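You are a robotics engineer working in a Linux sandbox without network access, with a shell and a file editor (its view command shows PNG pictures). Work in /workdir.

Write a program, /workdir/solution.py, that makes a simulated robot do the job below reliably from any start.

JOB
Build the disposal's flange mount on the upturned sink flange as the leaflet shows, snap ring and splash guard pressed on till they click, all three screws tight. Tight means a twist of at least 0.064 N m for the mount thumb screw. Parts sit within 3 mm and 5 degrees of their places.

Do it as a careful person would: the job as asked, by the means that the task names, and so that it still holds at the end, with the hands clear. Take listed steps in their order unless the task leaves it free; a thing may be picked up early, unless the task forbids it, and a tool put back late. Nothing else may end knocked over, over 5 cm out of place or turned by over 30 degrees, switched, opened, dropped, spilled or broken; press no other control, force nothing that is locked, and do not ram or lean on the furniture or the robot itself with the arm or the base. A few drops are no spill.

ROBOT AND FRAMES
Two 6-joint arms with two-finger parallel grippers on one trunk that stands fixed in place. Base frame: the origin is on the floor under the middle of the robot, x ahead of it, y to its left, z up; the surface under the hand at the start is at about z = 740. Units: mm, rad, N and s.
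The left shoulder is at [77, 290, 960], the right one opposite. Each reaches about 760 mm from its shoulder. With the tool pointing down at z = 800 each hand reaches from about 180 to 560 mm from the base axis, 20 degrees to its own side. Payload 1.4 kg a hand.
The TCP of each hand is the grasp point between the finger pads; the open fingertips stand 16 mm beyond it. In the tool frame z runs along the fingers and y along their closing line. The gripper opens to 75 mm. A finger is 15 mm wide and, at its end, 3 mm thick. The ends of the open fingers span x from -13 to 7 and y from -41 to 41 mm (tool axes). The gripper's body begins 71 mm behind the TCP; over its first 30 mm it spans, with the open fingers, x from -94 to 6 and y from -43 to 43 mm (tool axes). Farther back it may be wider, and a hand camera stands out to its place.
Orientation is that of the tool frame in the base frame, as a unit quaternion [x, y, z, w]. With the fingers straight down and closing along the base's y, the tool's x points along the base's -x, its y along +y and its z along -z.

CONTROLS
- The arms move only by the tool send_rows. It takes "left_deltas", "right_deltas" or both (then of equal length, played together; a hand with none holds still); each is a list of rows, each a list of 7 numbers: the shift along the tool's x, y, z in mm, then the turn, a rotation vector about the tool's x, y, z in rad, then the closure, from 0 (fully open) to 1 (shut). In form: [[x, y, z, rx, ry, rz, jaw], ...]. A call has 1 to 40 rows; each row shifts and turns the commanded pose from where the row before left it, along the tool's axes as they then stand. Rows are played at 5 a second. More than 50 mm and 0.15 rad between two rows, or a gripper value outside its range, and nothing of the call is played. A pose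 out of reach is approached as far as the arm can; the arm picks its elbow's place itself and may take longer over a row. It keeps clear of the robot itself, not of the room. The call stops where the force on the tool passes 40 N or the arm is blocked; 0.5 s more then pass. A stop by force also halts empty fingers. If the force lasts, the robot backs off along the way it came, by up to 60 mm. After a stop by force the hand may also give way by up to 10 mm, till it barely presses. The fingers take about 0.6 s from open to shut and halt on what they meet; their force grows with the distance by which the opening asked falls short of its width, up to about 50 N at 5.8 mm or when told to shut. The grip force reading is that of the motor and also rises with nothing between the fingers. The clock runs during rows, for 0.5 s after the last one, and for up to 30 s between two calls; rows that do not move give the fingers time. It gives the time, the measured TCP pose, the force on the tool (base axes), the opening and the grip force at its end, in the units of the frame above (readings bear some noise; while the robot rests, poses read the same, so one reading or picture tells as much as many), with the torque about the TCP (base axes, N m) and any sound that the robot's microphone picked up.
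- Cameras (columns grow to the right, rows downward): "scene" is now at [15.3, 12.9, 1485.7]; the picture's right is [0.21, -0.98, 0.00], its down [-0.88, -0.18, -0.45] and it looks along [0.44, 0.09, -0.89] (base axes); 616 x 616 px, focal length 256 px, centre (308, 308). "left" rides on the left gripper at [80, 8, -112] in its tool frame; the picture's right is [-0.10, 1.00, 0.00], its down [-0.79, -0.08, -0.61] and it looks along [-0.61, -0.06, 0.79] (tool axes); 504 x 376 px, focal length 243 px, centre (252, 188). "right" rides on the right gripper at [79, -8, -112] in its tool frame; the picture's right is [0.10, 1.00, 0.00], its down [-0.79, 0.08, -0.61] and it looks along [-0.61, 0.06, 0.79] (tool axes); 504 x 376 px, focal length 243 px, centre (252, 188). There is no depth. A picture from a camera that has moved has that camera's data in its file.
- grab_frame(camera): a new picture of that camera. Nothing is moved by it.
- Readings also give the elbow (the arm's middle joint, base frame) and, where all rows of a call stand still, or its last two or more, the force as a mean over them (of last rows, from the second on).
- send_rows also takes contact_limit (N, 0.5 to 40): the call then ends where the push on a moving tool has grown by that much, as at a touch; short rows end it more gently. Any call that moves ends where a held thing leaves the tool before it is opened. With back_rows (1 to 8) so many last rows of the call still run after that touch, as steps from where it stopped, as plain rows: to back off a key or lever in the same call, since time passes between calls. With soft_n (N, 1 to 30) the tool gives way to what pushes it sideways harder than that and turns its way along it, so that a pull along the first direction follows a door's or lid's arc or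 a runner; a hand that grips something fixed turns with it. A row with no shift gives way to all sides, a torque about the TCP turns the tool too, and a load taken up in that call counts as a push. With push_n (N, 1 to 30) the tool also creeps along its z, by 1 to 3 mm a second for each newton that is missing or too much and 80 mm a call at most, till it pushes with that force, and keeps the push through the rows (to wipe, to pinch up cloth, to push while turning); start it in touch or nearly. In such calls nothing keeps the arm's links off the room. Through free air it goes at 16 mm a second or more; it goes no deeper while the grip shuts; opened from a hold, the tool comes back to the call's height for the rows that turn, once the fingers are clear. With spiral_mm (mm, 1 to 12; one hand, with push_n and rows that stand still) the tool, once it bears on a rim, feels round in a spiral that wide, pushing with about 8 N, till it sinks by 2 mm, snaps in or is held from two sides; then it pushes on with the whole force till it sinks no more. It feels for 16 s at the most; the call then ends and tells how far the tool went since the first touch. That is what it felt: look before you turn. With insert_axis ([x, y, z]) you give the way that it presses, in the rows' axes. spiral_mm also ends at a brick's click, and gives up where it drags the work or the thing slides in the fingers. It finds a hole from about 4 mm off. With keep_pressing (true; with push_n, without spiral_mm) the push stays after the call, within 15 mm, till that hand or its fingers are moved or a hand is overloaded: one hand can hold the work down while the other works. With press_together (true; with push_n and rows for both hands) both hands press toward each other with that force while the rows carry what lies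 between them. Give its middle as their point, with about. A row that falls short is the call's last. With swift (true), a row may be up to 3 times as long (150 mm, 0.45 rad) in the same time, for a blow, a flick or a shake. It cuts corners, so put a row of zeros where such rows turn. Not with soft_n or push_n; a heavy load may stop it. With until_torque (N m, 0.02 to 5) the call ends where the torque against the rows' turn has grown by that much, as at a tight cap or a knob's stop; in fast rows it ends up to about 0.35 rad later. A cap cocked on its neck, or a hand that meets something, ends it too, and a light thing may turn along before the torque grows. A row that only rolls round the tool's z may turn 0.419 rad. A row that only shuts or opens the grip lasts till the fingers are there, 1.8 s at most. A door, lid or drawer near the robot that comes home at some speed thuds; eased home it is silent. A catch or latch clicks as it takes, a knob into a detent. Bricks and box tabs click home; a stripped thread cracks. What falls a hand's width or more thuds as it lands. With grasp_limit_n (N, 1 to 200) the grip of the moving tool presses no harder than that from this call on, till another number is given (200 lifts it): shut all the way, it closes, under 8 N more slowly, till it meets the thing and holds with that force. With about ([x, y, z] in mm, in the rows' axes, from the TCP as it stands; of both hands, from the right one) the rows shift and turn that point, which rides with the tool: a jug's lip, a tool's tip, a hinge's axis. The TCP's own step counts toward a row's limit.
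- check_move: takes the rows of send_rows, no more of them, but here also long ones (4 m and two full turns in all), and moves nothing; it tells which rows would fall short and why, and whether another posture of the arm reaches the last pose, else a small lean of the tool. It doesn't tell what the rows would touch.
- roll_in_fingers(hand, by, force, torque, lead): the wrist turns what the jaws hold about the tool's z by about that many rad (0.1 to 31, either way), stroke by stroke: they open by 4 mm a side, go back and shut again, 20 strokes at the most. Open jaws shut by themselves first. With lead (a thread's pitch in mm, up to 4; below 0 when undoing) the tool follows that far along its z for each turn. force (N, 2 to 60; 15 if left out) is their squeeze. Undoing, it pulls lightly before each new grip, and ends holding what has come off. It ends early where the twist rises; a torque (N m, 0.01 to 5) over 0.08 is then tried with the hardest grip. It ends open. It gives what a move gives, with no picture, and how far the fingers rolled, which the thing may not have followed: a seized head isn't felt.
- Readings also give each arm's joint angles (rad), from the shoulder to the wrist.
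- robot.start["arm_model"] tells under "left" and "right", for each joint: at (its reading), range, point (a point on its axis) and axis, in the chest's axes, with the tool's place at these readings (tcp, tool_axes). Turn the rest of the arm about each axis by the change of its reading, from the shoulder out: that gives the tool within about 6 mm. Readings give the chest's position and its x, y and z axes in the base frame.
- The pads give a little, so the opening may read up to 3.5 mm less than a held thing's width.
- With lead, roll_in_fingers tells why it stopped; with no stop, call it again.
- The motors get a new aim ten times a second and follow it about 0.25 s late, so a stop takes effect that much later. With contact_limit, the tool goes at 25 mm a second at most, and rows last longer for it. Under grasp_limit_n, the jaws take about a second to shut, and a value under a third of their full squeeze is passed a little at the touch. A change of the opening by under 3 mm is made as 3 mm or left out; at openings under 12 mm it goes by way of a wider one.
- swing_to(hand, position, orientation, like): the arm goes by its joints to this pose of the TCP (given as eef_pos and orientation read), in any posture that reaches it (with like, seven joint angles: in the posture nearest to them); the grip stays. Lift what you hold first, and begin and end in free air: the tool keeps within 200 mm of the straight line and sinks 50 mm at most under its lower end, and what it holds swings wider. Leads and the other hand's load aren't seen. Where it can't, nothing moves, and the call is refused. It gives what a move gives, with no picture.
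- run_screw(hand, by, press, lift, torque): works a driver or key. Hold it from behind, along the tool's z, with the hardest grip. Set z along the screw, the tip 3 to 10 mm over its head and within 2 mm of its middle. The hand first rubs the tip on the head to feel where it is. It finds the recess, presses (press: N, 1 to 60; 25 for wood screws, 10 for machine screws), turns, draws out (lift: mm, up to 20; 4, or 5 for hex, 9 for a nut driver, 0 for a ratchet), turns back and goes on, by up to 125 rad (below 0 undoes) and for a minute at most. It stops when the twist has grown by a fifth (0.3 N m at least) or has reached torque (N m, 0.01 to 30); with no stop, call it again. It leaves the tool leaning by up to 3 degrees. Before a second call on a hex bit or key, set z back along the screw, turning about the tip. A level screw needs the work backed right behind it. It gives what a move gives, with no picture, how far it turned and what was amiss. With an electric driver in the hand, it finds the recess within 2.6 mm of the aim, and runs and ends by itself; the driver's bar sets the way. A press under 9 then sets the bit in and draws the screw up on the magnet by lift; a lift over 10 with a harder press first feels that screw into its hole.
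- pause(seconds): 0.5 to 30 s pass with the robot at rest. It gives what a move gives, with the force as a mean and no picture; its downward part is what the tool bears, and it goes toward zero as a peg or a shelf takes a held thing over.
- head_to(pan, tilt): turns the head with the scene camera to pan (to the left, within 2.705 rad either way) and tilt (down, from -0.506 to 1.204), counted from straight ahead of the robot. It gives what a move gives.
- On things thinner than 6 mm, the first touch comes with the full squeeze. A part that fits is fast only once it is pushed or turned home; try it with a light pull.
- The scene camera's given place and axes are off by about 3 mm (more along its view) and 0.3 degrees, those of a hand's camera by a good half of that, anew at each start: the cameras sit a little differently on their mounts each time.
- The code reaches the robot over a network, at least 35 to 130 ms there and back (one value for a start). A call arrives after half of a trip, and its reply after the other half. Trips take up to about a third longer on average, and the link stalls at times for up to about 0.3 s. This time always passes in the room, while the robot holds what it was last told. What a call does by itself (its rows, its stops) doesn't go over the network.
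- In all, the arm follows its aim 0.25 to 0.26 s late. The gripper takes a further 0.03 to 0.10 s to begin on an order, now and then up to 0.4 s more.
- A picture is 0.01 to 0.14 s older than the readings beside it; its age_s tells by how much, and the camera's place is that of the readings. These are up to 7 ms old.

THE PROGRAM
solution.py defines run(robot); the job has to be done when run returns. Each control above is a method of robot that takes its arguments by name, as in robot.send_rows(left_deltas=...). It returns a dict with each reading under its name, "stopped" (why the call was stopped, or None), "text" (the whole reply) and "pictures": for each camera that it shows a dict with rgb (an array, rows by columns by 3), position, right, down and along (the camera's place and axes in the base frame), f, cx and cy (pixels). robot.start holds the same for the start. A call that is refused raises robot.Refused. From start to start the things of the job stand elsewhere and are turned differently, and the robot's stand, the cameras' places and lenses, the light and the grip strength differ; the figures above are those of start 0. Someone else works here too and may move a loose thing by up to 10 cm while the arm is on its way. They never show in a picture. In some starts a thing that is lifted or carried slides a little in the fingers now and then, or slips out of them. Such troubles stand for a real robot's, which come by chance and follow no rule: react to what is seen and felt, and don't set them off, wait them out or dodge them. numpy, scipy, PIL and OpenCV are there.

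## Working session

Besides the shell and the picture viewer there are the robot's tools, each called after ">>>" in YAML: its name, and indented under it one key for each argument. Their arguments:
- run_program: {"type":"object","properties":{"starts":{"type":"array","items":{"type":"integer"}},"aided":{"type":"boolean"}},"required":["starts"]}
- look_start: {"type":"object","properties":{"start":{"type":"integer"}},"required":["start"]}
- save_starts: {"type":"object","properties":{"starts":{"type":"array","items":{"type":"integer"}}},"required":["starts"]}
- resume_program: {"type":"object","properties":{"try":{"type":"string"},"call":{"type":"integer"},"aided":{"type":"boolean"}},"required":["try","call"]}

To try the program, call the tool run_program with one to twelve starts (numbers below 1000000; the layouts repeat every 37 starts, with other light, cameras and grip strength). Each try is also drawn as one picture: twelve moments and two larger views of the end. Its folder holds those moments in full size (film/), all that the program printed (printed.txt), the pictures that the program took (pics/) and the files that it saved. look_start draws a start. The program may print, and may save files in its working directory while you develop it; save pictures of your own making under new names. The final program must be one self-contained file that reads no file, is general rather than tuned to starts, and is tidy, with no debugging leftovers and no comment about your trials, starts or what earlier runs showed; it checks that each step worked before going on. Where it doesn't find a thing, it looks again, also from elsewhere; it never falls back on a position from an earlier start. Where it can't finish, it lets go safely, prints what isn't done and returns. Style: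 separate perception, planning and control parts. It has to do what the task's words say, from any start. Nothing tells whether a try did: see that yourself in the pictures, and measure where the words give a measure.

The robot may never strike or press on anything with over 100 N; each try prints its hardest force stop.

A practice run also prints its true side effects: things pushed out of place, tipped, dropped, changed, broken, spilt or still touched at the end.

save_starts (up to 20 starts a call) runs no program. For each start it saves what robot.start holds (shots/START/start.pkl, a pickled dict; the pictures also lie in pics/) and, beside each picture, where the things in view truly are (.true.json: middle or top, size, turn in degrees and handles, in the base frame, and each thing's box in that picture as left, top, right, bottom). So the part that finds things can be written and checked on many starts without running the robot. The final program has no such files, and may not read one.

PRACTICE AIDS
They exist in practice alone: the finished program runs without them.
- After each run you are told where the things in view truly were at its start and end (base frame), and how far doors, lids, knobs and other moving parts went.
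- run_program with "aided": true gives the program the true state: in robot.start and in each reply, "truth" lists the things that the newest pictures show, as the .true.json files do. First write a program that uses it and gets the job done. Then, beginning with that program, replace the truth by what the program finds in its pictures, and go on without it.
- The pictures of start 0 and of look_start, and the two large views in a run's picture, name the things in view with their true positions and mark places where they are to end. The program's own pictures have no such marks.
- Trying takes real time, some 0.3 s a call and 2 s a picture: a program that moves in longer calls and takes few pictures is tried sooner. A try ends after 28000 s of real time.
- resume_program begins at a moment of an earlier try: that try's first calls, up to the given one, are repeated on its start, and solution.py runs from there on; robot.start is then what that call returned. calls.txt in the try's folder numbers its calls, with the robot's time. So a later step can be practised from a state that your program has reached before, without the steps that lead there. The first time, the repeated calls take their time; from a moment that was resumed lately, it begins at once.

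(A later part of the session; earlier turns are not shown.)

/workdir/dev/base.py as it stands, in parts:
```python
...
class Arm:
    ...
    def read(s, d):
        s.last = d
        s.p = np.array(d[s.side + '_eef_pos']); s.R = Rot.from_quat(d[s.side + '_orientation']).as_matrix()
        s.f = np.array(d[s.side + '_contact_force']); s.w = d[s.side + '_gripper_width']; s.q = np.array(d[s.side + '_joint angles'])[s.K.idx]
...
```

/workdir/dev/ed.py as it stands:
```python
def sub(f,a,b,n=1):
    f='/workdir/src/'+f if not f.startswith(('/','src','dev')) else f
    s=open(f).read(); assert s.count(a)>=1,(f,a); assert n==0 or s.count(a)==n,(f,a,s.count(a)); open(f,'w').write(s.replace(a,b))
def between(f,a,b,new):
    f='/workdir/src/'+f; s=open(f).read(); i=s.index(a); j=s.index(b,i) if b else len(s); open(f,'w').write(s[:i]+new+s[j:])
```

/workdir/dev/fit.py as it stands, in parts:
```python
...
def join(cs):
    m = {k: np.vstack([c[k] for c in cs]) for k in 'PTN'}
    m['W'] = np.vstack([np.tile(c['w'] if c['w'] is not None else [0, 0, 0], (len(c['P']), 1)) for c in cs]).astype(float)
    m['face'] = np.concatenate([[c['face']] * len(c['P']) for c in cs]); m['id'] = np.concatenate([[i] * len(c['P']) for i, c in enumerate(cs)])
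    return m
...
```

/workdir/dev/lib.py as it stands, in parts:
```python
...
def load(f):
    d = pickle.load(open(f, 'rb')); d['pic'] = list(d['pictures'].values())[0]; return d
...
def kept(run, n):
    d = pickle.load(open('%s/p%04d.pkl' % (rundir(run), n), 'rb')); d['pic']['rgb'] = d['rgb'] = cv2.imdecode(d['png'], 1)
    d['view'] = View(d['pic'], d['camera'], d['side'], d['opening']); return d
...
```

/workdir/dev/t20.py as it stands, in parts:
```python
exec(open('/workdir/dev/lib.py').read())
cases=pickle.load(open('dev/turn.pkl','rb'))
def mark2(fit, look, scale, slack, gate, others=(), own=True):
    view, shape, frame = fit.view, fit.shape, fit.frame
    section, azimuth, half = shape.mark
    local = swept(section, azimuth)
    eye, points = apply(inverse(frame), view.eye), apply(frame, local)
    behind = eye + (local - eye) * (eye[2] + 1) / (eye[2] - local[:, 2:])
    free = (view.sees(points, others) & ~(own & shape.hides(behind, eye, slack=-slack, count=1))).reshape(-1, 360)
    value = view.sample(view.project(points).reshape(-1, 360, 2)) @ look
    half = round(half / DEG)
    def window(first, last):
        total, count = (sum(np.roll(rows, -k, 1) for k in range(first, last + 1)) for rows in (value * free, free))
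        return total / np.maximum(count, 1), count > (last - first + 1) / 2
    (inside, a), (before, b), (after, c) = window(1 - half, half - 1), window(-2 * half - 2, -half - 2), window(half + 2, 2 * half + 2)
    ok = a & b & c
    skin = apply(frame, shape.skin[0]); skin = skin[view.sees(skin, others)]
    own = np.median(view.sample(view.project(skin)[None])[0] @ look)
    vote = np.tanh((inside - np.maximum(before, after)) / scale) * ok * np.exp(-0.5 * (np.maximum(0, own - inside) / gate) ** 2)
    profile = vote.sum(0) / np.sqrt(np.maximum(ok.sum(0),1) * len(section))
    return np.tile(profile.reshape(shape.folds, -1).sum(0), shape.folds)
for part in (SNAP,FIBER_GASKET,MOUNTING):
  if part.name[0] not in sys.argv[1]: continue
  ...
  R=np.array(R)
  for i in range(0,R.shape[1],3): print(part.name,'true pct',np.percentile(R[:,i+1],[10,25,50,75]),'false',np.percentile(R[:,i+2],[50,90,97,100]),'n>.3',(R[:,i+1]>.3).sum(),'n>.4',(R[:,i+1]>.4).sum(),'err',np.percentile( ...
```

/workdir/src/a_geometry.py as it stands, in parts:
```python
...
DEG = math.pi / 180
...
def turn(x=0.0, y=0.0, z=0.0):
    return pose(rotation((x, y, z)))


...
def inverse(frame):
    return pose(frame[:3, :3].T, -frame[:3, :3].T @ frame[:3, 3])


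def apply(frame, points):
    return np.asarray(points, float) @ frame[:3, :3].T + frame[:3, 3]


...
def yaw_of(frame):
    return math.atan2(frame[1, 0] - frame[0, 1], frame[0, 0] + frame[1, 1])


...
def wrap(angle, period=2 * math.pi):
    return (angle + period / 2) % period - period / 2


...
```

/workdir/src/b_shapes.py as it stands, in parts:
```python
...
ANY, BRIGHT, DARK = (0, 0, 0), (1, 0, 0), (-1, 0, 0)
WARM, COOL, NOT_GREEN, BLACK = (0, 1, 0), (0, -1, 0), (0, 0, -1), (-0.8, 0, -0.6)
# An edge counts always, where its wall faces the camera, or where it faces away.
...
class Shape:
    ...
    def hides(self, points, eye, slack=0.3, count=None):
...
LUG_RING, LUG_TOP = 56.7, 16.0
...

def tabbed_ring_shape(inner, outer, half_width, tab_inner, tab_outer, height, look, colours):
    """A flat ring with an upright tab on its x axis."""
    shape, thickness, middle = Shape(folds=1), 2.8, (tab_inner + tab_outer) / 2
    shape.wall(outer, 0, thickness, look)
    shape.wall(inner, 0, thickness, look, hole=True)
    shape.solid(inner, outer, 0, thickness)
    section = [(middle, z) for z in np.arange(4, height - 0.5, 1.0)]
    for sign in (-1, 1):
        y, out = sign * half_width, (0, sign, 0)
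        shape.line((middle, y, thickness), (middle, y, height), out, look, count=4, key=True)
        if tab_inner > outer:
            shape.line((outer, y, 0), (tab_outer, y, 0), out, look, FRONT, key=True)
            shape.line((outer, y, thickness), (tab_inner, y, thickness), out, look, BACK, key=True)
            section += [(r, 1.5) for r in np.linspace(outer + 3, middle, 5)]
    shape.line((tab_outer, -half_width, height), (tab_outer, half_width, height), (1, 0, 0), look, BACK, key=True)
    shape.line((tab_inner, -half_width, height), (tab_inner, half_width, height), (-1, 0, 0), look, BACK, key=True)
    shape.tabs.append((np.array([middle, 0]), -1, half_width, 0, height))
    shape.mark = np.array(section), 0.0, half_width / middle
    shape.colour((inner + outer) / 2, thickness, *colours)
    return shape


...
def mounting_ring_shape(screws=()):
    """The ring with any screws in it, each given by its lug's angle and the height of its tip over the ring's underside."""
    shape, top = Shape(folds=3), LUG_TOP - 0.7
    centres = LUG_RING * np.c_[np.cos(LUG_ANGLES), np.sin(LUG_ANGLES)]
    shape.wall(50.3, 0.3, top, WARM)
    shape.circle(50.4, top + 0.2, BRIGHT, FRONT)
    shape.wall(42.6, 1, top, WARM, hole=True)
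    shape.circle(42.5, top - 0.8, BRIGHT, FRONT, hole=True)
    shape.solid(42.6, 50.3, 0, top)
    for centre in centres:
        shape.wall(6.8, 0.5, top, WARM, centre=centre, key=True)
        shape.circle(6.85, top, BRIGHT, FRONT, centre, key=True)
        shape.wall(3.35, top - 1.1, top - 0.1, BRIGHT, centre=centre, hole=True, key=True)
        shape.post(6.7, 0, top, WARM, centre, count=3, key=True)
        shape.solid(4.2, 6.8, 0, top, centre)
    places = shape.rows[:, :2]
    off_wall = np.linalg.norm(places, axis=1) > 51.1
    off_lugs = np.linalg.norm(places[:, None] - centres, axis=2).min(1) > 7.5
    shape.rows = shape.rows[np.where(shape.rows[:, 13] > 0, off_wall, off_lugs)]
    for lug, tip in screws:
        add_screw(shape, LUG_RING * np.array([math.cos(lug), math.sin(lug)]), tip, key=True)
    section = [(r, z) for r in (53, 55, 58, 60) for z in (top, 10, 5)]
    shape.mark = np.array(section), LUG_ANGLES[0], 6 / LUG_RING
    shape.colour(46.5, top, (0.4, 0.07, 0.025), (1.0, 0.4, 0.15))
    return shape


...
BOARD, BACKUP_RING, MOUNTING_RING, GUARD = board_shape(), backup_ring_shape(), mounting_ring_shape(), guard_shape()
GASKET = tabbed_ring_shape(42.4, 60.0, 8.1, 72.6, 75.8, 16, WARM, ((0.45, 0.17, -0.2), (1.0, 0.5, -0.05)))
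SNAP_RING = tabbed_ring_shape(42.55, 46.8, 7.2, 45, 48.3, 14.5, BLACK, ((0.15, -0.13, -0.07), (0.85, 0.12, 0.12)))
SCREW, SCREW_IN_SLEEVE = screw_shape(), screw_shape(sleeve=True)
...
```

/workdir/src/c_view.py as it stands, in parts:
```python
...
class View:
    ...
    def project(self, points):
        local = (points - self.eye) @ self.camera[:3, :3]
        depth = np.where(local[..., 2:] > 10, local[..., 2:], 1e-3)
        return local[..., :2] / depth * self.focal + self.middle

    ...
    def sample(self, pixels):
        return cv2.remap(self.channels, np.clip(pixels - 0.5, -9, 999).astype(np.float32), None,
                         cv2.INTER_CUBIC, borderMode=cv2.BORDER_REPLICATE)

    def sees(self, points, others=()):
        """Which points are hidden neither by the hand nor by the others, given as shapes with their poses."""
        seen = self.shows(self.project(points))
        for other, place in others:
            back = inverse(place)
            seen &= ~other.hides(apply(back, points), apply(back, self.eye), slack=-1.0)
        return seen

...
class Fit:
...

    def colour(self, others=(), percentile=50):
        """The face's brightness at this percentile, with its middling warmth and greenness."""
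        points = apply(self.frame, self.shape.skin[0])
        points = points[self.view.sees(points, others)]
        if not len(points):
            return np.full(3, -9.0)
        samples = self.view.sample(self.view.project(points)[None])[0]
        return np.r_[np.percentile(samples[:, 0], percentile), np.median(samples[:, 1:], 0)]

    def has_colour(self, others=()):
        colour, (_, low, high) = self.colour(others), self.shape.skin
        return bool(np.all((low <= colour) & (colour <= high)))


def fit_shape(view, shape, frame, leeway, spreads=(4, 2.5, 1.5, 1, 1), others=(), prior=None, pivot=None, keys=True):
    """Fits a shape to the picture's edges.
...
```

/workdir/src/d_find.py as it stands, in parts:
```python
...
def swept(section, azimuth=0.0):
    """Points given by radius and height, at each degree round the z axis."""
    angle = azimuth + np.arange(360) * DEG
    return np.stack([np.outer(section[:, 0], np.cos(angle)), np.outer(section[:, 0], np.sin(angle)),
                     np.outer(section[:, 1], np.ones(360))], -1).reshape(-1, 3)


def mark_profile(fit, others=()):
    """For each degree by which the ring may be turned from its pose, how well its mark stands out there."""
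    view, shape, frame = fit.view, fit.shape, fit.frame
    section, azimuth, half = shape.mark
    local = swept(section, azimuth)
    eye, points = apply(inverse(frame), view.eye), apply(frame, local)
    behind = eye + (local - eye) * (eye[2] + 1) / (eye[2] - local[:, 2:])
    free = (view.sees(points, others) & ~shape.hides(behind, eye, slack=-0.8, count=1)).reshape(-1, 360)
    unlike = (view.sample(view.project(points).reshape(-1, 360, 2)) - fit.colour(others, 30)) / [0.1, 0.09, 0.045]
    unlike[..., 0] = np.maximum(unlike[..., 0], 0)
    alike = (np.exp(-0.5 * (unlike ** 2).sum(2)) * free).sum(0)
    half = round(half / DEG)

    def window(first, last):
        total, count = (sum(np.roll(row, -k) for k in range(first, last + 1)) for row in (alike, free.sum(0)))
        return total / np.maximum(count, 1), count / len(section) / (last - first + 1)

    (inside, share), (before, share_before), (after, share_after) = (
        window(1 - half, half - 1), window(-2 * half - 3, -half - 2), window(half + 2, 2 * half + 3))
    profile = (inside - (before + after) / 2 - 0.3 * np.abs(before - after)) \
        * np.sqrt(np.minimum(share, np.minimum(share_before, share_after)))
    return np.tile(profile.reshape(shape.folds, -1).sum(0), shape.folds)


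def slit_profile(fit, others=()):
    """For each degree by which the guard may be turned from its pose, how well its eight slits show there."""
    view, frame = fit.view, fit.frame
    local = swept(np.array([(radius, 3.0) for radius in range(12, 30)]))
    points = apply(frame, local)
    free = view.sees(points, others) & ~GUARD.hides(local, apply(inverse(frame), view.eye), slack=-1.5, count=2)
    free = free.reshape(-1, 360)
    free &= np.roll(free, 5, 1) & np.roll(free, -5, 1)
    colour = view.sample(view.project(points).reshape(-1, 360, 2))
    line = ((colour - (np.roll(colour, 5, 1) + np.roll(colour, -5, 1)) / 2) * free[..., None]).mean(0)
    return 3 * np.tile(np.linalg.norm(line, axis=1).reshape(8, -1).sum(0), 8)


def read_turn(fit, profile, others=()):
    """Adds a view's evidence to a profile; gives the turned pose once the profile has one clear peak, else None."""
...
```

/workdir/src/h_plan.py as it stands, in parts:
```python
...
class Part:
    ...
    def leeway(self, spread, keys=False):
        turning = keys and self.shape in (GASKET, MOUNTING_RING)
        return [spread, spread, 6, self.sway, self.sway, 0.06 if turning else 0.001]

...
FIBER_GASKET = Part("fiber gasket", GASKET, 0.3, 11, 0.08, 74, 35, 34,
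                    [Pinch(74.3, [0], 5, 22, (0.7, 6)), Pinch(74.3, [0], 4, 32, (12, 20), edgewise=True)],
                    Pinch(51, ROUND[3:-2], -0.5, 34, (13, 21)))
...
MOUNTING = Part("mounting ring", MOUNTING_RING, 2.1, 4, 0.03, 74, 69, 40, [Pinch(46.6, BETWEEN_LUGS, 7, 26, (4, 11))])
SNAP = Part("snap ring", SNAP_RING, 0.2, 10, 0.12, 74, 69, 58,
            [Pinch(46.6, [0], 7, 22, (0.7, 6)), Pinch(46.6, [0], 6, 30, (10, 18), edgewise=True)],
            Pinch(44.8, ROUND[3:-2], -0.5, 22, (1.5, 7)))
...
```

View /workdir/m.png

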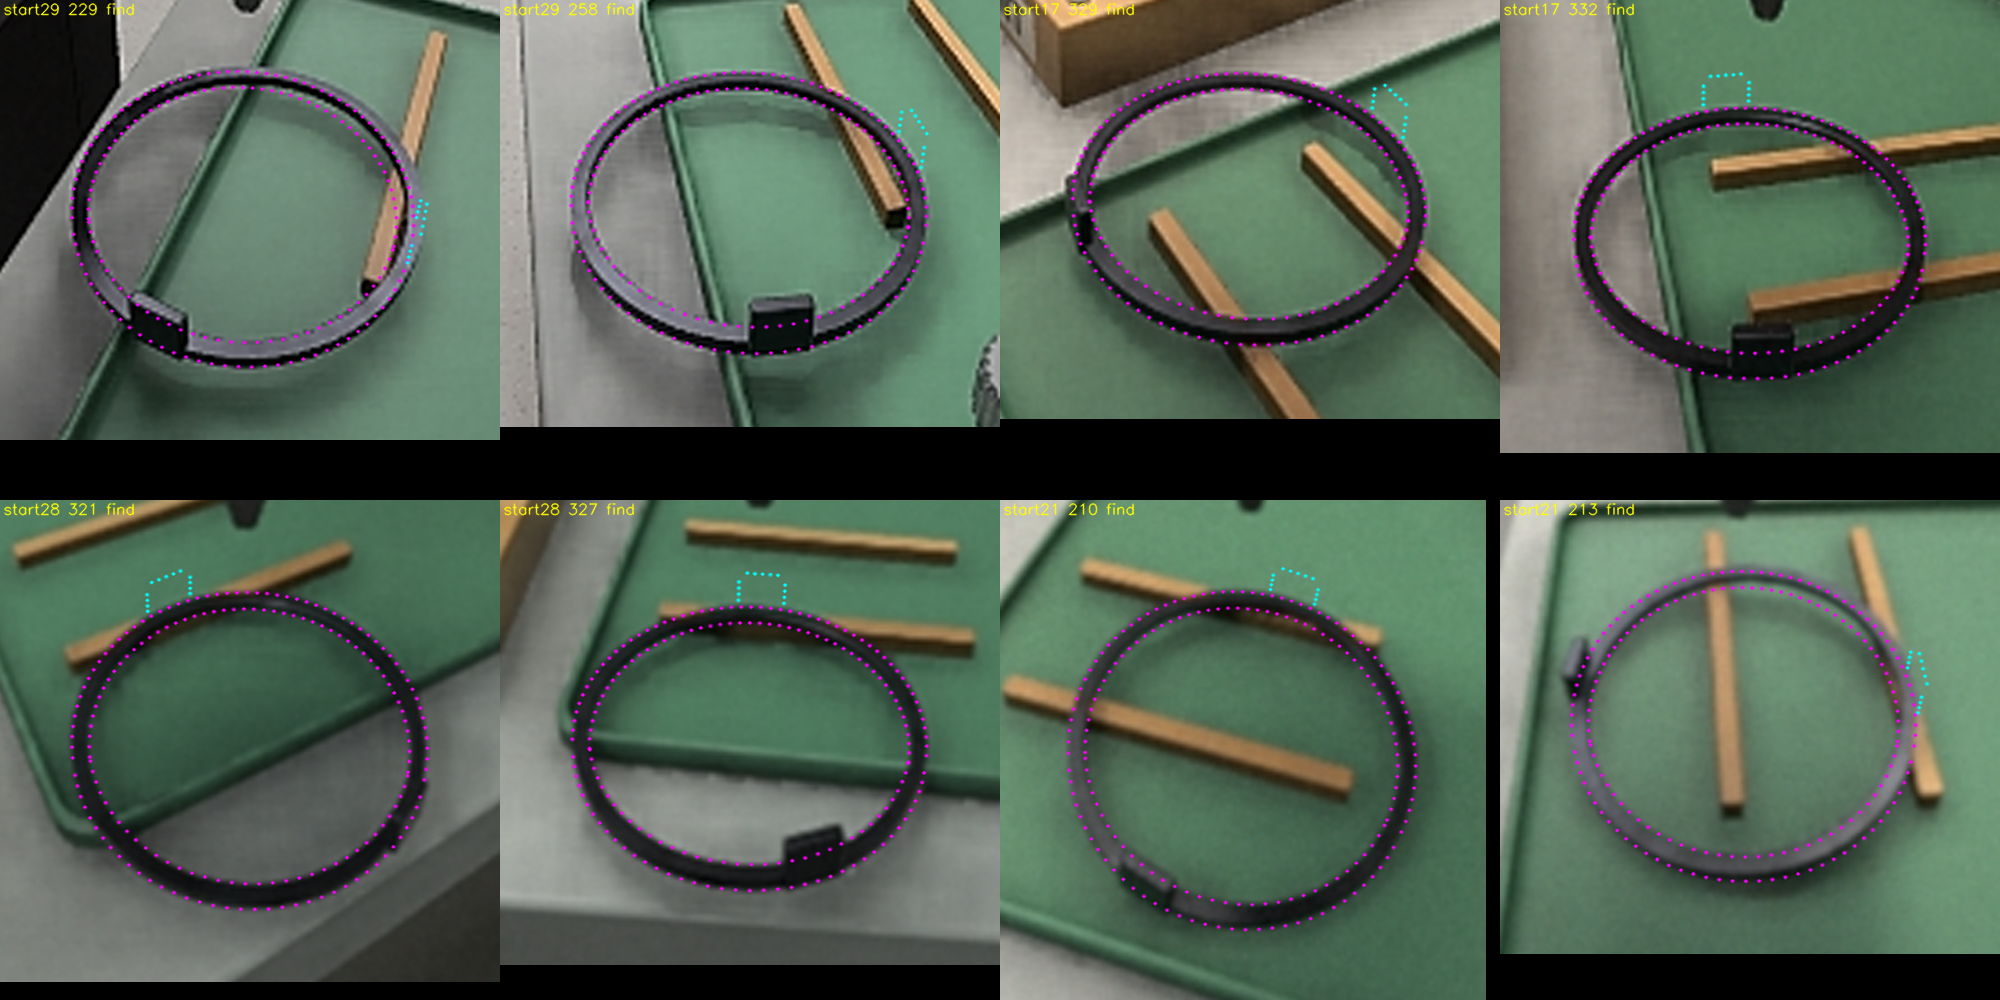

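```bash
cd /workdir; python3 - <<'E'
s=open('dev/t20.py').read()
i=s.index('def mark2'); j=s.index('for part in (SNAP')
s=s[:i]+'''def mark2(fit, look, scale, slack, gate, power, others=()):
    view, shape, frame = fit.view, fit.shape, fit.frame
    section, azimuth, half = shape.mark
    local, half = swept(section, azimuth), round(half / DEG)
    eye, points = apply(inverse(frame), view.eye), apply(frame, local)
    behind = eye + (local - eye) * (eye[2] + 1) / (eye[2] - local[:, 2:])
    free = (view.sees(points, others) & ~shape.hides(behind, eye, slack=-slack, count=1)).reshape(-1, 360)
    pixels = view.project(points).reshape(-1, 360, 2)
    value = view.sample(pixels) @ look
    def window(first, last):
        total, count = (sum(np.roll(rows, -k, 1) for k in range(first, last + 1)) for rows in (value * free, free))
        return np.where(count > (last - first + 1) / 3, total / np.maximum(count, 1), np.nan)
    inside, flanks = window(1 - half, half - 1), np.fmax(window(-2 * half - 2, -half - 2), window(half + 2, 2 * half + 2))
    skin = apply(frame, shape.skin[0]); skin = skin[view.sees(skin, others)]
    own = np.median(view.sample(view.project(skin)[None])[0] @ look)
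    votes = np.tanh((inside - flanks) / scale) * np.exp(-0.5 * (np.maximum(0, own - inside) / gate) ** 2)
    counts = ~np.isnan(votes); cells = pixels.astype(int) @ [1, 1000]
    spans = (np.arange(360)[:, None] + np.arange(1 - half, half)) % 360
    area = np.array([len(np.unique(cells[:, span][free[:, span] & counts[:, [span[half-1]]]])) for span in spans])
    profile = np.nansum(votes, 0) / np.maximum(counts.sum(0), 1) * np.minimum(1, area / 80) ** power
    return np.tile(profile.reshape(shape.folds, -1).sum(0), shape.folds)
'''+s[j:]
open('dev/t20.py','w').write(s)
E
python3 dev/t20.py sfm "[(.12,.8,.06,.5),(.12,.8,.06,1),(.12,.3,.06,1),(.12,1.3,.06,1),(.2,.8,.05,.75)]"; python3 dev/t20.py s "[(.12,.8,.06,1)]" v | awk '{f=0; n=split($0,a,"|"); for(i=2;i<=n;i++){split(a[i],b," "); if(b[3]>0.2||(b[2]>0&&b[2]<0.4))f=1} if(f||/snap/)print}'
```

```text
snap ring true pct [0.   0.   0.24 0.36] false [0.02 0.06 0.21 0.26] n>.3 32 n>.4 18 err [1. 2. 6.]
snap ring true pct [0.   0.19 0.71 0.83] false [0.15 0.34 0.43 0.63] n>.3 63 n>.4 59 err [  1.   3. 149.]
snap ring true pct [0.   0.05 0.58 0.81] false [0.09 0.28 0.37 0.41] n>.3 53 n>.4 52 err [1. 2. 5.]
snap ring true pct [0.   0.18 0.7  0.87] false [0.15 0.29 0.34 0.38] n>.3 60 n>.4 54 err [  1.   3. 148.]
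snap ring true pct [0.   0.   0.47 0.72] false [0.06 0.27 0.35 0.43] n>.3 52 n>.4 48 err [1. 2. 5.]
snap ring true pct [0.   0.07 0.51 0.72] false [0.06 0.22 0.3  0.47] n>.3 52 n>.4 51 err [0.5 1.9 5. ]
fiber gasket true pct [0.39 0.65 0.71 0.82] false [0.   0.04 0.07 0.07] n>.3 37 n>.4 35 err [1. 1. 2.]
fiber gasket true pct [0.79 0.89 0.94 0.96] false [0.01 0.09 0.1  0.11] n>.3 39 n>.4 39 err [1. 2. 2.]
fiber gasket true pct [0.78 0.89 0.94 0.96] false [0.01 0.09 0.1  0.11] n>.3 37 n>.4 37 err [1. 2. 2.]
fiber gasket true pct [0.78 0.89 0.94 0.96] false [0.01 0.08 0.14 0.15] n>.3 39 n>.4 37 err [1. 2. 2.]
fiber gasket true pct [0.78 0.89 0.94 0.96] false [0.01 0.04 0.1  0.11] n>.3 37 n>.4 37 err [0. 2. 2.]
fiber gasket true pct [0.65 0.74 0.84 0.89] false [0.   0.06 0.09 0.09] n>.3 38 n>.4 37 err [1. 2. 2.]
mounting ring true pct [0.96 1.02 1.07 1.14] false [0.   0.01 0.01 0.02] n>.3 37 n>.4 37 err [0. 1. 2.]
mounting ring true pct [1.22 1.34 1.43 1.64] false [0.   0.02 0.03 0.04] n>.3 37 n>.4 37 err [1. 1. 2.]
mounting ring true pct [1.06 1.18 1.28 1.39] false [0.   0.02 0.02 0.04] n>.3 37 n>.4 37 err [1. 1. 2.]
mounting ring true pct [1.06 1.18 1.29 1.41] false [0.01 0.04 0.06 0.09] n>.3 37 n>.4 37 err [1. 1. 1.]
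mounting ring true pct [0.97 1.16 1.26 1.33] false [0.   0.   0.   0.02] n>.3 37 n>.4 37 err [1. 1. 2.]
mounting ring true pct [0.79 0.9  1.   1.11] false [0.   0.01 0.01 0.02] n>.3 37 n>.4 37 err [1. 1. 1.]
044_start3 227 side   67 sup 0.86  157 0.00 0.00 |   10 0.12 0.02
044_start3 229 side   -2 sup 0.86    0 0.23 0.03 | -180 0.15 0.18
044_start6 244 side   79 sup 0.91  -87 0.00 0.05 |    6 0.18 0.10
044_start6 250 side   51 sup 0.92    3 0.09 0.03 |   -9 0.21 0.14
044_start7 221 side  -34 sup 0.79   44 0.00 0.03 |  -83 0.03 0.06
044_start7 256 side   -8 sup 0.82   -0 0.25 0.03 |   -0 0.35 0.03
044_start8 245 side   75 sup 0.93  -75 0.00 0.04 |    3 0.09 0.02
044_start8 247 side    6 sup 0.81   -1 0.16 0.03 |  163 0.22 0.22
046_start1 327 side   93 sup 0.86    4 0.43 0.06 |   -4 0.28 0.15
046_start11 239 side  -25 sup 0.87  140 0.00 0.00 |  -79 0.09 0.26
046_start13 264 side -114 sup 0.86   -2 0.43 0.02 |   -0 0.63 0.30
046_start14 283 side  -74 sup 0.90 -145 0.00 0.01 |  155 0.07 0.14
046_start16 243 side  118 sup 0.87    3 0.29 0.04 |    1 0.66 0.30
046_start16 256 side  117 sup 0.84    4 0.28 0.01 |    1 0.66 0.36
046_start16 269 side  111 sup 0.81    3 0.28 0.05 |   -1 0.57 0.37
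046_start16 282 side  112 sup 0.81    3 0.27 0.04 |   -1 0.61 0.40
047_start16 250 side  118 sup 0.86    3 0.29 0.02 |    1 0.63 0.37
047_start19 250 side   82 sup 0.91  131 0.00 0.01 |    2 0.25 0.04
047_start19 253 side   12 sup 0.90   -2 0.11 0.02 |    0 0.23 0.09
047_start21 213 side  -97 sup 0.56   -1 0.37 0.14 |    5 0.28 0.10
047_start24 233 side   63 sup 0.89   57 0.00 0.02 |   56 0.00 0.28
047_start28 315 side  -17 sup 0.85  111 0.00 0.03 |  110 0.08 0.21
047_start28 318 side  -87 sup 0.75 -133 0.00 0.10 | -149 0.25 0.41
047_start28 324 side  -50 sup 0.86 -128 0.00 0.12 | -150 0.00 0.25
047_start29 229 side  -22 sup 0.65  -83 0.00 0.26 |  -84 0.05 0.32
047_start29 252 side  -21 sup 0.63  -83 0.00 0.21 |  -86 0.05 0.26
047_start29 274 side  -22 sup 0.64  -83 0.00 0.25 |  -83 0.08 0.32
047_start29 296 side  -21 sup 0.63  -83 0.00 0.21 |  -86 0.05 0.26
047_start29 302 side   11 sup 0.87    1 0.20 0.06 |   -2 0.67 0.24
snap ring true pct [0.   0.   0.24 0.36] false [0.02 0.06 0.21 0.26] n>.3 32 n>.4 18 err [1. 2. 6.]
snap ring true pct [0.   0.05 0.58 0.81] false [0.09 0.28 0.37 0.41] n>.3 53 n>.4 52 err [1. 2. 5.]
```

```bash
cd /workdir; python3 - <<'E'
s=open('dev/t20.py').read()
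s=s.replace("gate, power, others","gate, base, others").replace("profile = np.nansum(votes, 0) / np.maximum(counts.sum(0), 1) * np.minimum(1, area / 80) ** power","profile = (np.nansum(votes, 0) / np.maximum(counts.sum(0), 1) - base) * np.minimum(1, area / 80)")
s=s.replace("'n>.3',(R[:,i+1]>.3).sum(),'n>.4',(R[:,i+1]>.4).sum()","'n>.2',(R[:,i+1]>.2).sum(),'n>.25',(R[:,i+1]>.25).sum(),'n>.3',(R[:,i+1]>.3).sum()")
open('dev/t20.py','w').write(s)
E
python3 dev/t20.py sfm "[(.12,.8,.06,.3),(.12,.8,.06,.4),(.12,.3,.06,.4),(.08,.5,.06,.5),(.08,.5,.08,.5),(.16,.5,.06,.3)]"
```

```text
snap ring true pct [0.   0.   0.24 0.36] false [0.02 0.06 0.21 0.26] n>.2 51 n>.25 45 n>.3 32 err [1. 2. 6.]
snap ring true pct [0.   0.03 0.38 0.53] false [0.   0.09 0.15 0.28] n>.2 53 n>.25 51 n>.3 51 err [1. 2. 3.]
snap ring true pct [0.   0.02 0.31 0.43] false [0.   0.05 0.1  0.24] n>.2 51 n>.25 50 n>.3 48 err [1.  1.3 3. ]
snap ring true pct [0.   0.07 0.37 0.48] false [0.   0.07 0.12 0.18] n>.2 54 n>.25 51 n>.3 51 err [0. 2. 3.]
snap ring true pct [0.   0.04 0.33 0.39] false [0.   0.05 0.1  0.2 ] n>.2 51 n>.25 51 n>.3 48 err [1. 1. 3.]
snap ring true pct [0.   0.06 0.34 0.42] false [0.   0.06 0.12 0.2 ] n>.2 52 n>.25 51 n>.3 50 err [1.  1.1 3. ]
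snap ring true pct [0.   0.06 0.35 0.52] false [0.   0.07 0.12 0.24] n>.2 52 n>.25 51 n>.3 50 err [0.99 2.   3.  ]
fiber gasket true pct [0.39 0.65 0.71 0.82] false [0.   0.04 0.07 0.07] n>.2 39 n>.25 39 n>.3 37 err [1. 1. 2.]
fiber gasket true pct [0.49 0.59 0.64 0.66] false [-0.09  0.    0.    0.  ] n>.2 37 n>.25 37 n>.3 37 err [1. 2. 2.]
fiber gasket true pct [0.39 0.49 0.54 0.56] false [-0.12  0.    0.    0.  ] n>.2 37 n>.25 37 n>.3 36 err [1. 2. 2.]
fiber gasket true pct [0.39 0.49 0.54 0.56] false [-0.15  0.    0.    0.  ] n>.2 38 n>.25 37 n>.3 36 err [1. 2. 2.]
fiber gasket true pct [0.36 0.44 0.46 0.48] false [-0.19  0.    0.    0.  ] n>.2 37 n>.25 36 n>.3 36 err [1. 2. 2.]
fiber gasket true pct [0.37 0.45 0.47 0.49] false [-0.19  0.    0.    0.  ] n>.2 37 n>.25 37 n>.3 36 err [1. 2. 2.]
fiber gasket true pct [0.42 0.51 0.6  0.63] false [-0.11  0.    0.    0.  ] n>.2 39 n>.25 38 n>.3 37 err [1. 2. 2.]
mounting ring true pct [0.96 1.02 1.07 1.14] false [0.   0.01 0.01 0.02] n>.2 37 n>.25 37 n>.3 37 err [0. 1. 2.]
mounting ring true pct [0.31 0.42 0.51 0.71] false [-0.62 -0.6  -0.6  -0.6 ] n>.2 37 n>.25 36 n>.3 35 err [1. 1. 2.]
mounting ring true pct [0.07 0.17 0.26 0.47] false [-0.82 -0.8  -0.8  -0.8 ] n>.2 24 n>.25 21 n>.3 15 err [1. 1. 2.]
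mounting ring true pct [0.08 0.15 0.27 0.44] false [-0.89 -0.86 -0.84 -0.8 ] n>.2 24 n>.25 21 n>.3 14 err [1. 1. 1.]
mounting ring true pct [0.01 0.11 0.24 0.41] false [-1.07 -1.05 -1.03 -0.99] n>.2 22 n>.25 16 n>.3 11 err [0. 1. 2.]
mounting ring true pct [0.09 0.16 0.27 0.44] false [-1.07 -1.05 -1.01 -0.99] n>.2 24 n>.25 20 n>.3 13 err [1.  1.8 2. ]
mounting ring true pct [0.17 0.25 0.35 0.53] false [-0.64 -0.63 -0.61 -0.6 ] n>.2 31 n>.25 27 n>.3 23 err [0. 1. 2.]
```

```bash
cd /workdir; python3 - <<'E'
exec(open('dev/ed.py').read())
between('d_find.py','def mark_profile','def slit_profile','''def mark_profile(fit, others=()):
    """For each degree by which the ring may be turned from its pose, the evidence for or against its mark there.

    A mark looks like the ring and stands out from both its flanks; it counts by how many pixels it would fill.
    """
    view, shape, frame = fit.view, fit.shape, fit.frame
    section, azimuth, half, look = shape.mark
    local, half = swept(section, azimuth), round(half / DEG)
    eye, points = apply(inverse(frame), view.eye), apply(frame, local)
    behind = eye + (local - eye) * (eye[2] + 1) / (eye[2] - local[:, 2:])
    free = (view.sees(points, others) & ~shape.hides(behind, eye, slack=-0.4, count=1)).reshape(-1, 360)
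    pixels = view.project(points).reshape(-1, 360, 2)
    value = view.sample(pixels) @ look

    def window(first, last):
        total, count = (sum(np.roll(rows, -k, 1) for k in range(first, last + 1)) for rows in (value * free, free))
        return np.where(count > (last - first + 1) / 3, total / np.maximum(count, 1), np.nan)

    inside = window(1 - half, half - 1)
    flanks = np.fmax(window(-2 * half - 2, -half - 2), window(half + 2, 2 * half + 2))
    unlike = np.maximum(0, fit.colour(others) @ look - inside)
    votes = np.tanh((inside - flanks) / 0.12) * np.exp(-0.5 * (unlike / 0.06) ** 2) - 0.4 / shape.folds
    counted, cells = ~np.isnan(votes), np.where(free, pixels.astype(int) @ [1, 1000], -1)
    area = np.array([len(np.unique(cells[counted[:, k]].take(range(k + 1 - half, k + half), 1, mode="wrap")))
                     for k in range(360)])
    profile = np.nansum(votes, 0) / np.maximum(counted.sum(0), 1) * np.minimum(1, area / 80)
    return np.tile(profile.reshape(shape.folds, -1).sum(0), shape.folds)


''')
sub('d_find.py','''    def colour(self, others=(), percentile=50):''','',0) if 0 else None
between('c_view.py','    def colour(self, others=(), percentile=50):','    def has_colour','''    def colour(self, others=()):
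        """The face's middling brightness, warmth and greenness."""
        points = apply(self.frame, self.shape.skin[0])
        points = points[self.view.sees(points, others)]
        return np.median(self.view.sample(self.view.project(points)[None])[0], 0) if len(points) else np.full(3, -9.0)

''')
sub('b_shapes.py','shape.mark = np.array(section), 0.0, half_width / middle','shape.mark = np.array(section), 0.0, half_width / middle, mark_look')
sub('b_shapes.py','height, look, colours):','height, look, mark_look, colours):')
sub('b_shapes.py','LUG_ANGLES[0], 6 / LUG_RING','LUG_ANGLES[0], 6 / LUG_RING, WARM')
sub('b_shapes.py','''GASKET = tabbed_ring_shape(42.4, 60.0, 8.1, 72.6, 75.8, 16, WARM, ((0.45, 0.17, -0.2), (1.0, 0.5, -0.05)))
SNAP_RING = tabbed_ring_shape(42.55, 46.8, 7.2, 45, 48.3, 14.5, BLACK, ((0.15, -0.13, -0.07), (0.85, 0.12, 0.12)))''','''GASKET = tabbed_ring_shape(42.4, 60.0, 8.1, 72.6, 75.8, 16, WARM, RED, ((0.45, 0.17, -0.2), (1.0, 0.5, -0.05)))
SNAP_RING = tabbed_ring_shape(42.55, 46.8, 7.2, 45, 48.3, 14.5, BLACK, BLACK,
                              ((0.15, -0.13, -0.07), (0.85, 0.12, 0.12)))''')
sub('b_shapes.py','WARM, COOL, NOT_GREEN, BLACK = (0, 1, 0), (0, -1, 0), (0, 0, -1), (-0.8, 0, -0.6)','WARM, COOL, RED, BLACK = (0, 1, 0), (0, -1, 0), (0, 0.6, -0.8), (-0.8, 0, -0.6)')
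E
grep -n "NOT_GREEN" src/*.py; cat > dev/t19.py <<'E'
"""sequential turn reading"""
exec(open('/workdir/dev/lib.py').read())
cases=pickle.load(open('dev/turn.pkl','rb'))
for part in (SNAP,FIBER_GASKET,MOUNTING):
  last=None; out=[]
  for c in cases:
    if c['name']!=part.name: continue
    if not last or last['run']!=c['run'] or c['n']-last['n']>6: prof=np.zeros(360); out.append('| '+c['run'][2:].replace('start','')+':')
    last=c
    d=kept(c['run'],c['n']); fit=fit_shape(d['view'],part.shape,c['frame'],part.leeway(3),(1,),keys=False)
    t=time.time(); f=read_turn(fit,prof); t=time.time()-t
    out.append('-' if f is None else '%.0f(%.2f)'%(wrap(yaw_of(f)/DEG-c['yaw'],360/part.shape.folds),prof.max()))
  print(part.name,' '.join(out),t)
E
python3 dev/t19.py
```

```text
snap ring | 4_1: - -1(0.58) | 4_1: -0(0.46) | 4_2: 2(0.35) | 4_2: 0(0.49) -1(0.86) | 4_3: - - 1(0.62) | 4_3: -0(0.43) | 4_31: - 0(0.57) | 4_31: -1(0.50) | 4_31: 0(0.51) | 4_4: 0(0.57) | 4_6: - -1(0.53) -0(0.84) | 4_6: - -4(0.39) -0(0.62) -1(0.69) | 4_7: - - | 4_7: - | 4_8: - - -0(0.64) | 4_9: 1(0.52) | 4_9: 0(0.43) | 6_1: - 0(0.57) | 6_1: 0(0.46) -1(0.32) | 6_10: - 2(0.38) | 6_11: - - -1(0.48) | 6_12: -0(0.40) | 6_13: - 1(0.42) | 6_14: - 1(0.62) | 6_14: -0(0.56) | 6_15: -0(0.53) -0(1.09) | 6_16: 1(0.41) | 6_16: 1(0.41) | 6_16: -1(0.36) | 6_16: -1(0.37) | 6_18: -1(0.49) | 6_20: -3(0.33) | 6_31: - 0(0.58) | 6_31: 1(0.58) | 6_5: - 0(0.46) | 7_16: 1(0.42) | 7_17: - - - 0(0.43) | 7_19: - 0(0.36) -0(0.85) | 7_21: - - | 7_22: 0(0.46) | 7_23: 0(0.49) | 7_24: -1(0.41) -1(0.41) -0(0.89) | 7_25: -0(0.44) | 7_25: 0(0.45) | 7_26: -2(0.38) | 7_27: -0(0.45) | 7_28: - - - - 2(0.57) | 7_29: - - | 7_29: - - 0(0.54) | 7_29: - - | 7_29: - - -1(0.51) 0.006229877471923828
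fiber gasket | 4_1: -1(0.57) | 4_13: -0(0.55) | 4_2: 0(0.48) | 4_3: 0(0.54) | 4_3: - | 4_31: 0(0.56) | 4_4: -0(0.60) | 4_6: - | 4_7: -0(0.58) | 4_7: -0(0.55) | 4_8: 0(0.47) | 4_9: 1(0.55) | 4_9: 1(0.56) | 6_1: -1(0.57) | 6_10: -0(0.50) | 6_11: -0(0.40) | 6_12: 0(0.57) | 6_13: -0(0.55) | 6_14: -0(0.53) | 6_15: -2(0.56) | 6_16: 1(0.53) | 6_18: - 0(0.45) | 6_18: 1(0.54) | 6_20: 0(0.50) | 6_31: 1(0.54) | 6_5: -0(0.58) | 7_16: 1(0.53) | 7_17: 0(0.55) | 7_17: -1(0.57) | 7_19: 1(0.50) | 7_21: 0(0.55) | 7_22: 0(0.56) | 7_23: 1(0.55) | 7_24: 0(0.45) | 7_25: -0(0.49) | 7_26: 0(0.27) | 7_27: -0(0.43) | 7_28: -1(0.53) | 7_29: 0(0.56) 0.018483877182006836
mounting ring | 4_1: -1(0.73) | 4_2: 0(1.09) | 4_3: -0(0.85) | 4_31: -1(1.20) | 4_31: -0(1.10) | 4_4: 1(1.00) | 4_6: -1(0.96) | 4_7: 1(0.87) | 4_8: 0(1.22) | 4_9: 0(0.83) | 6_1: -1(0.73) | 6_10: 0(0.87) | 6_11: 0(0.68) | 6_12: 0(0.97) | 6_13: 0(0.97) | 6_14: -0(0.95) | 6_15: -0(1.04) | 6_16: 0(0.69) | 6_18: 0(1.16) | 6_20: -0(0.84) | 6_31: -1(1.14) | 6_31: 0(1.27) | 6_5: -0(0.99) | 7_16: 0(0.79) | 7_17: -2(0.85) | 7_17: -1(0.91) | 7_19: -0(0.72) | 7_21: -1(1.29) | 7_22: -1(0.76) | 7_23: 0(0.94) | 7_24: 1(0.96) | 7_25: -0(0.98) | 7_26: -0(1.00) | 7_27: 0(1.00) | 7_28: 0(1.13) | 7_28: 1(1.18) | 7_29: -0(0.79) 0.02067255973815918
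```

```bash
cd /workdir; grep -v "settle" runs/047_start22/out.txt | awk '$1>=424 && $1<=520' | cut -c1-250; python3 dev/vm.py 4 c 047_start22 447 452 457 467 474 481 484 490
```

```text
 424       board sup 0.94 merit 0.93 [427.9 58.0 740.2 | yaw -7.6 tilt 0.1,0.3] TRUE (405 60 740 y-7 t0)
 424       mounted snap ring sup 0.83 share 0.31 [0.1 0.2 57.2 | yaw -0.0 tilt -0.5,-0.2] TRUE (-0 0 56 y0 t0)
 424 CHECKPOINT put in screw 1 t=552
 424    pull [0. 0. 0.]
 424    lug 210.0 turn 0.0
 424    ring to go 0.0
 424    pull [0. 0. 0.]
 431       found thumb screw sup 0.94 merit 0.94 [362.1 -308.6 748.1 | yaw -0.0 tilt -0.7,0.1] TRUE (344 -306 748 y-93 t0) (394 -309 748 y-93 t0) (444 -312 748 y-93 t0)
 431    plan right 0.04581160969013398 [0.0 -1.0 55.5 | yaw -90.0 tilt -0.0,0.0] turned False
 436       refit thumb screw sup 0.87 first 0.87 share 1.00 [363.6 -308.9 747.6 | yaw 0.0 tilt -0.2,0.5] TRUE (344 -306 748 y-93 t0) (394 -309 748 y-93 t0) (444 -312 748 y-93 t0)
 439       refit thumb screw sup 0.92 first 0.92 share 1.00 [363.5 -308.1 749.2 | yaw 0.0 tilt -0.1,0.9] TRUE (344 -306 748 y-93 t0) (394 -309 748 y-93 t0) (444 -312 748 y-93 t0)
 447       refit thumb screw sup 0.90 first 0.90 share 1.00 [363.4 -308.1 749.8 | yaw 0.0 tilt -0.0,1.3] TRUE (344 -306 748 y-93 t0) (394 -309 748 y-93 t0) (444 -312 748 y-93 t0)
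 447    before grip miss [ 0.29 -0.15  0.46]
 448    gripped 18.5
 452       held thumb screw open 18.1 sup 0.52 slid [-2.41  0.01 -0.98 -0.25 -2.92  0.  ] 
 452    goal 29.999999999999996 0.0
 457       held thumb screw open 18.1 sup 0.59 slid [ 2.13  1.27  0.48 -1.37  2.67  0.  ] TRUE (-47 -31 78 y136 t4)
 457       board sup 0.97 merit 0.94 [427.2 60.0 740.0 | yaw -8.0 tilt -0.0,-0.3] TRUE (405 60 740 y-7 t0)
 457       lugs sup 0.71 key 0.71 rival 0.23 n 1 [-0.5 -0.6 40.1 | yaw 0.5 tilt 0.0,-0.0] TRUE (-1 -1 40 y0 t0)
 467       held thumb screw open 18.1 sup 0.65 slid [-0.11 -1.77 -0.19 -0.39 -0.1   0.  ] TRUE (-52 -26 56 y136 t3)
 467       track sup 0.94 share 0.68 key 0.99 [427.1 59.8 739.4 | yaw -7.9 tilt -0.0,-0.3] TRUE (405 60 740 y-7 t0)
 467       lugs sup 0.71 key 0.66 rival 0.23 n 1 [-0.4 -0.8 40.1 | yaw 0.4 tilt 0.0,-0.0] TRUE (-1 -1 40 y0 t0)
 467    over [-3.6 -3.4 64.1 | yaw -0.0 tilt 1.2,2.9] f [-0.1 -0.3  4.3]
 477       held thumb screw open 18.1 sup 0.61 slid [-1.92 -2.94 -0.01  1.43 -2.48  0.  ] TRUE (-56 -28 50 y136 t7)
 477       track sup 0.94 share 0.68 key 0.99 [427.2 60.1 739.6 | yaw -7.9 tilt -0.0,-0.4] TRUE (405 60 740 y-7 t0)
 477       lugs sup 0.76 key 0.74 rival 0.23 n 1 [-0.2 -0.7 40.1 | yaw 0.6 tilt 0.0,-0.0] TRUE (0 -0 40 y0 t0)
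 477    over [-0.5 -3.9 57.3 | yaw -0.1 tilt 1.4,2.5] f [0.3 1.1 5.4]
 487       held thumb screw open 18.1 sup 0.63 slid [-0.6  -1.45 -0.92  1.39 -0.59  0.  ] TRUE (-55 -29 50 y136 t11)
 487       track sup 0.95 share 0.68 key 0.99 [426.6 60.1 739.3 | yaw -7.9 tilt 0.0,-0.3] TRUE (405 60 740 y-7 t0)
 487       lugs sup 0.76 key 0.69 rival 0.23 n 1 [0.1 -0.5 40.1 | yaw 0.7 tilt 0.0,-0.0] TRUE (0 -0 40 y1 t0)
 487    over [1.1 2.1 57.7 | yaw 0.3 tilt 0.0,-2.1] f [1.1 1.1 5.6]
 497       held thumb screw open 18.1 sup 0.68 slid [-2.43 -1.79 -0.66  0.1  -2.99  0.  ] TRUE (-58 -26 50 y135 t17)
 497       track sup 0.95 share 0.67 key 0.99 [427.0 59.7 739.6 | yaw -8.0 tilt -0.0,-0.3] TRUE (405 60 740 y-7 t0)
 497       lugs sup 0.79 key 0.76 rival 0.23 n 1 [0.1 -0.6 40.1 | yaw 0.7 tilt 0.0,-0.0] TRUE (0 -0 40 y1 t0)
 497    over [0.0 -3.0 56.4 | yaw 0.1 tilt -1.5,2.8] f [-0.2 -0.7  1.3]
 500       held thumb screw open 18.1 sup 0.52 slid [ 2.36 -0.75  0.05  0.88  3.01  0.  ] TRUE (-56 -28 48 y134 t23)
 500       track sup 0.96 share 0.69 key 0.99 [426.5 60.2 739.4 | yaw -7.8 tilt 0.0,-0.3] TRUE (405 60 740 y-7 t0)
 500       lugs sup 0.72 key 0.61 rival 0.23 n 1 [0.2 -0.5 40.1 | yaw 0.5 tilt -0.0,-0.0] TRUE (0 -0 40 y1 t0)
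 500    over [1.5 9.5 54.4 | yaw -0.0 tilt 1.0,-7.1] f [0.9 1.3 4.2]
 509       held thumb screw open 18.1 sup 0.47 slid [ 2.33  1.51  0.19 -0.9   3.01  0.  ] TRUE (-64 -21 54 y133 t30)
 509       track sup 0.94 share 0.68 key 0.99 [427.3 59.7 739.9 | yaw -8.0 tilt -0.0,-0.3] TRUE (405 60 740 y-7 t0)
 509       lugs sup 0.79 key 0.78 rival 0.23 n 1 [0.2 -0.5 40.1 | yaw 0.7 tilt 0.0,-0.0] TRUE (0 -0 40 y1 t0)
 509    over [0.7 -0.6 57.7 | yaw 0.0 tilt -0.8,-3.1] f [0.8 0.1 0.2]
 517       held thumb screw open 18.1 sup 0.45 slid [-2.04 -0.39 -0.29  0.18 -2.6   0.  ] TRUE (-63 -20 56 y133 t33)
 517       track sup 0.93 share 0.67 key 0.99 [427.1 59.8 739.8 | yaw -7.9 tilt 0.0,-0.2] TRUE (405 60 740 y-7 t0)
 517       lugs sup 0.76 key 0.76 rival 0.23 n 1 [0.2 -0.6 40.1 | yaw 0.5 tilt 0.0,-0.0] TRUE (0 -0 40 y1 t0)
 517    over [-2.0 -5.7 60.9 | yaw 0.1 tilt 1.5,5.6] f [ 0.6 -0.4  0. ]
```

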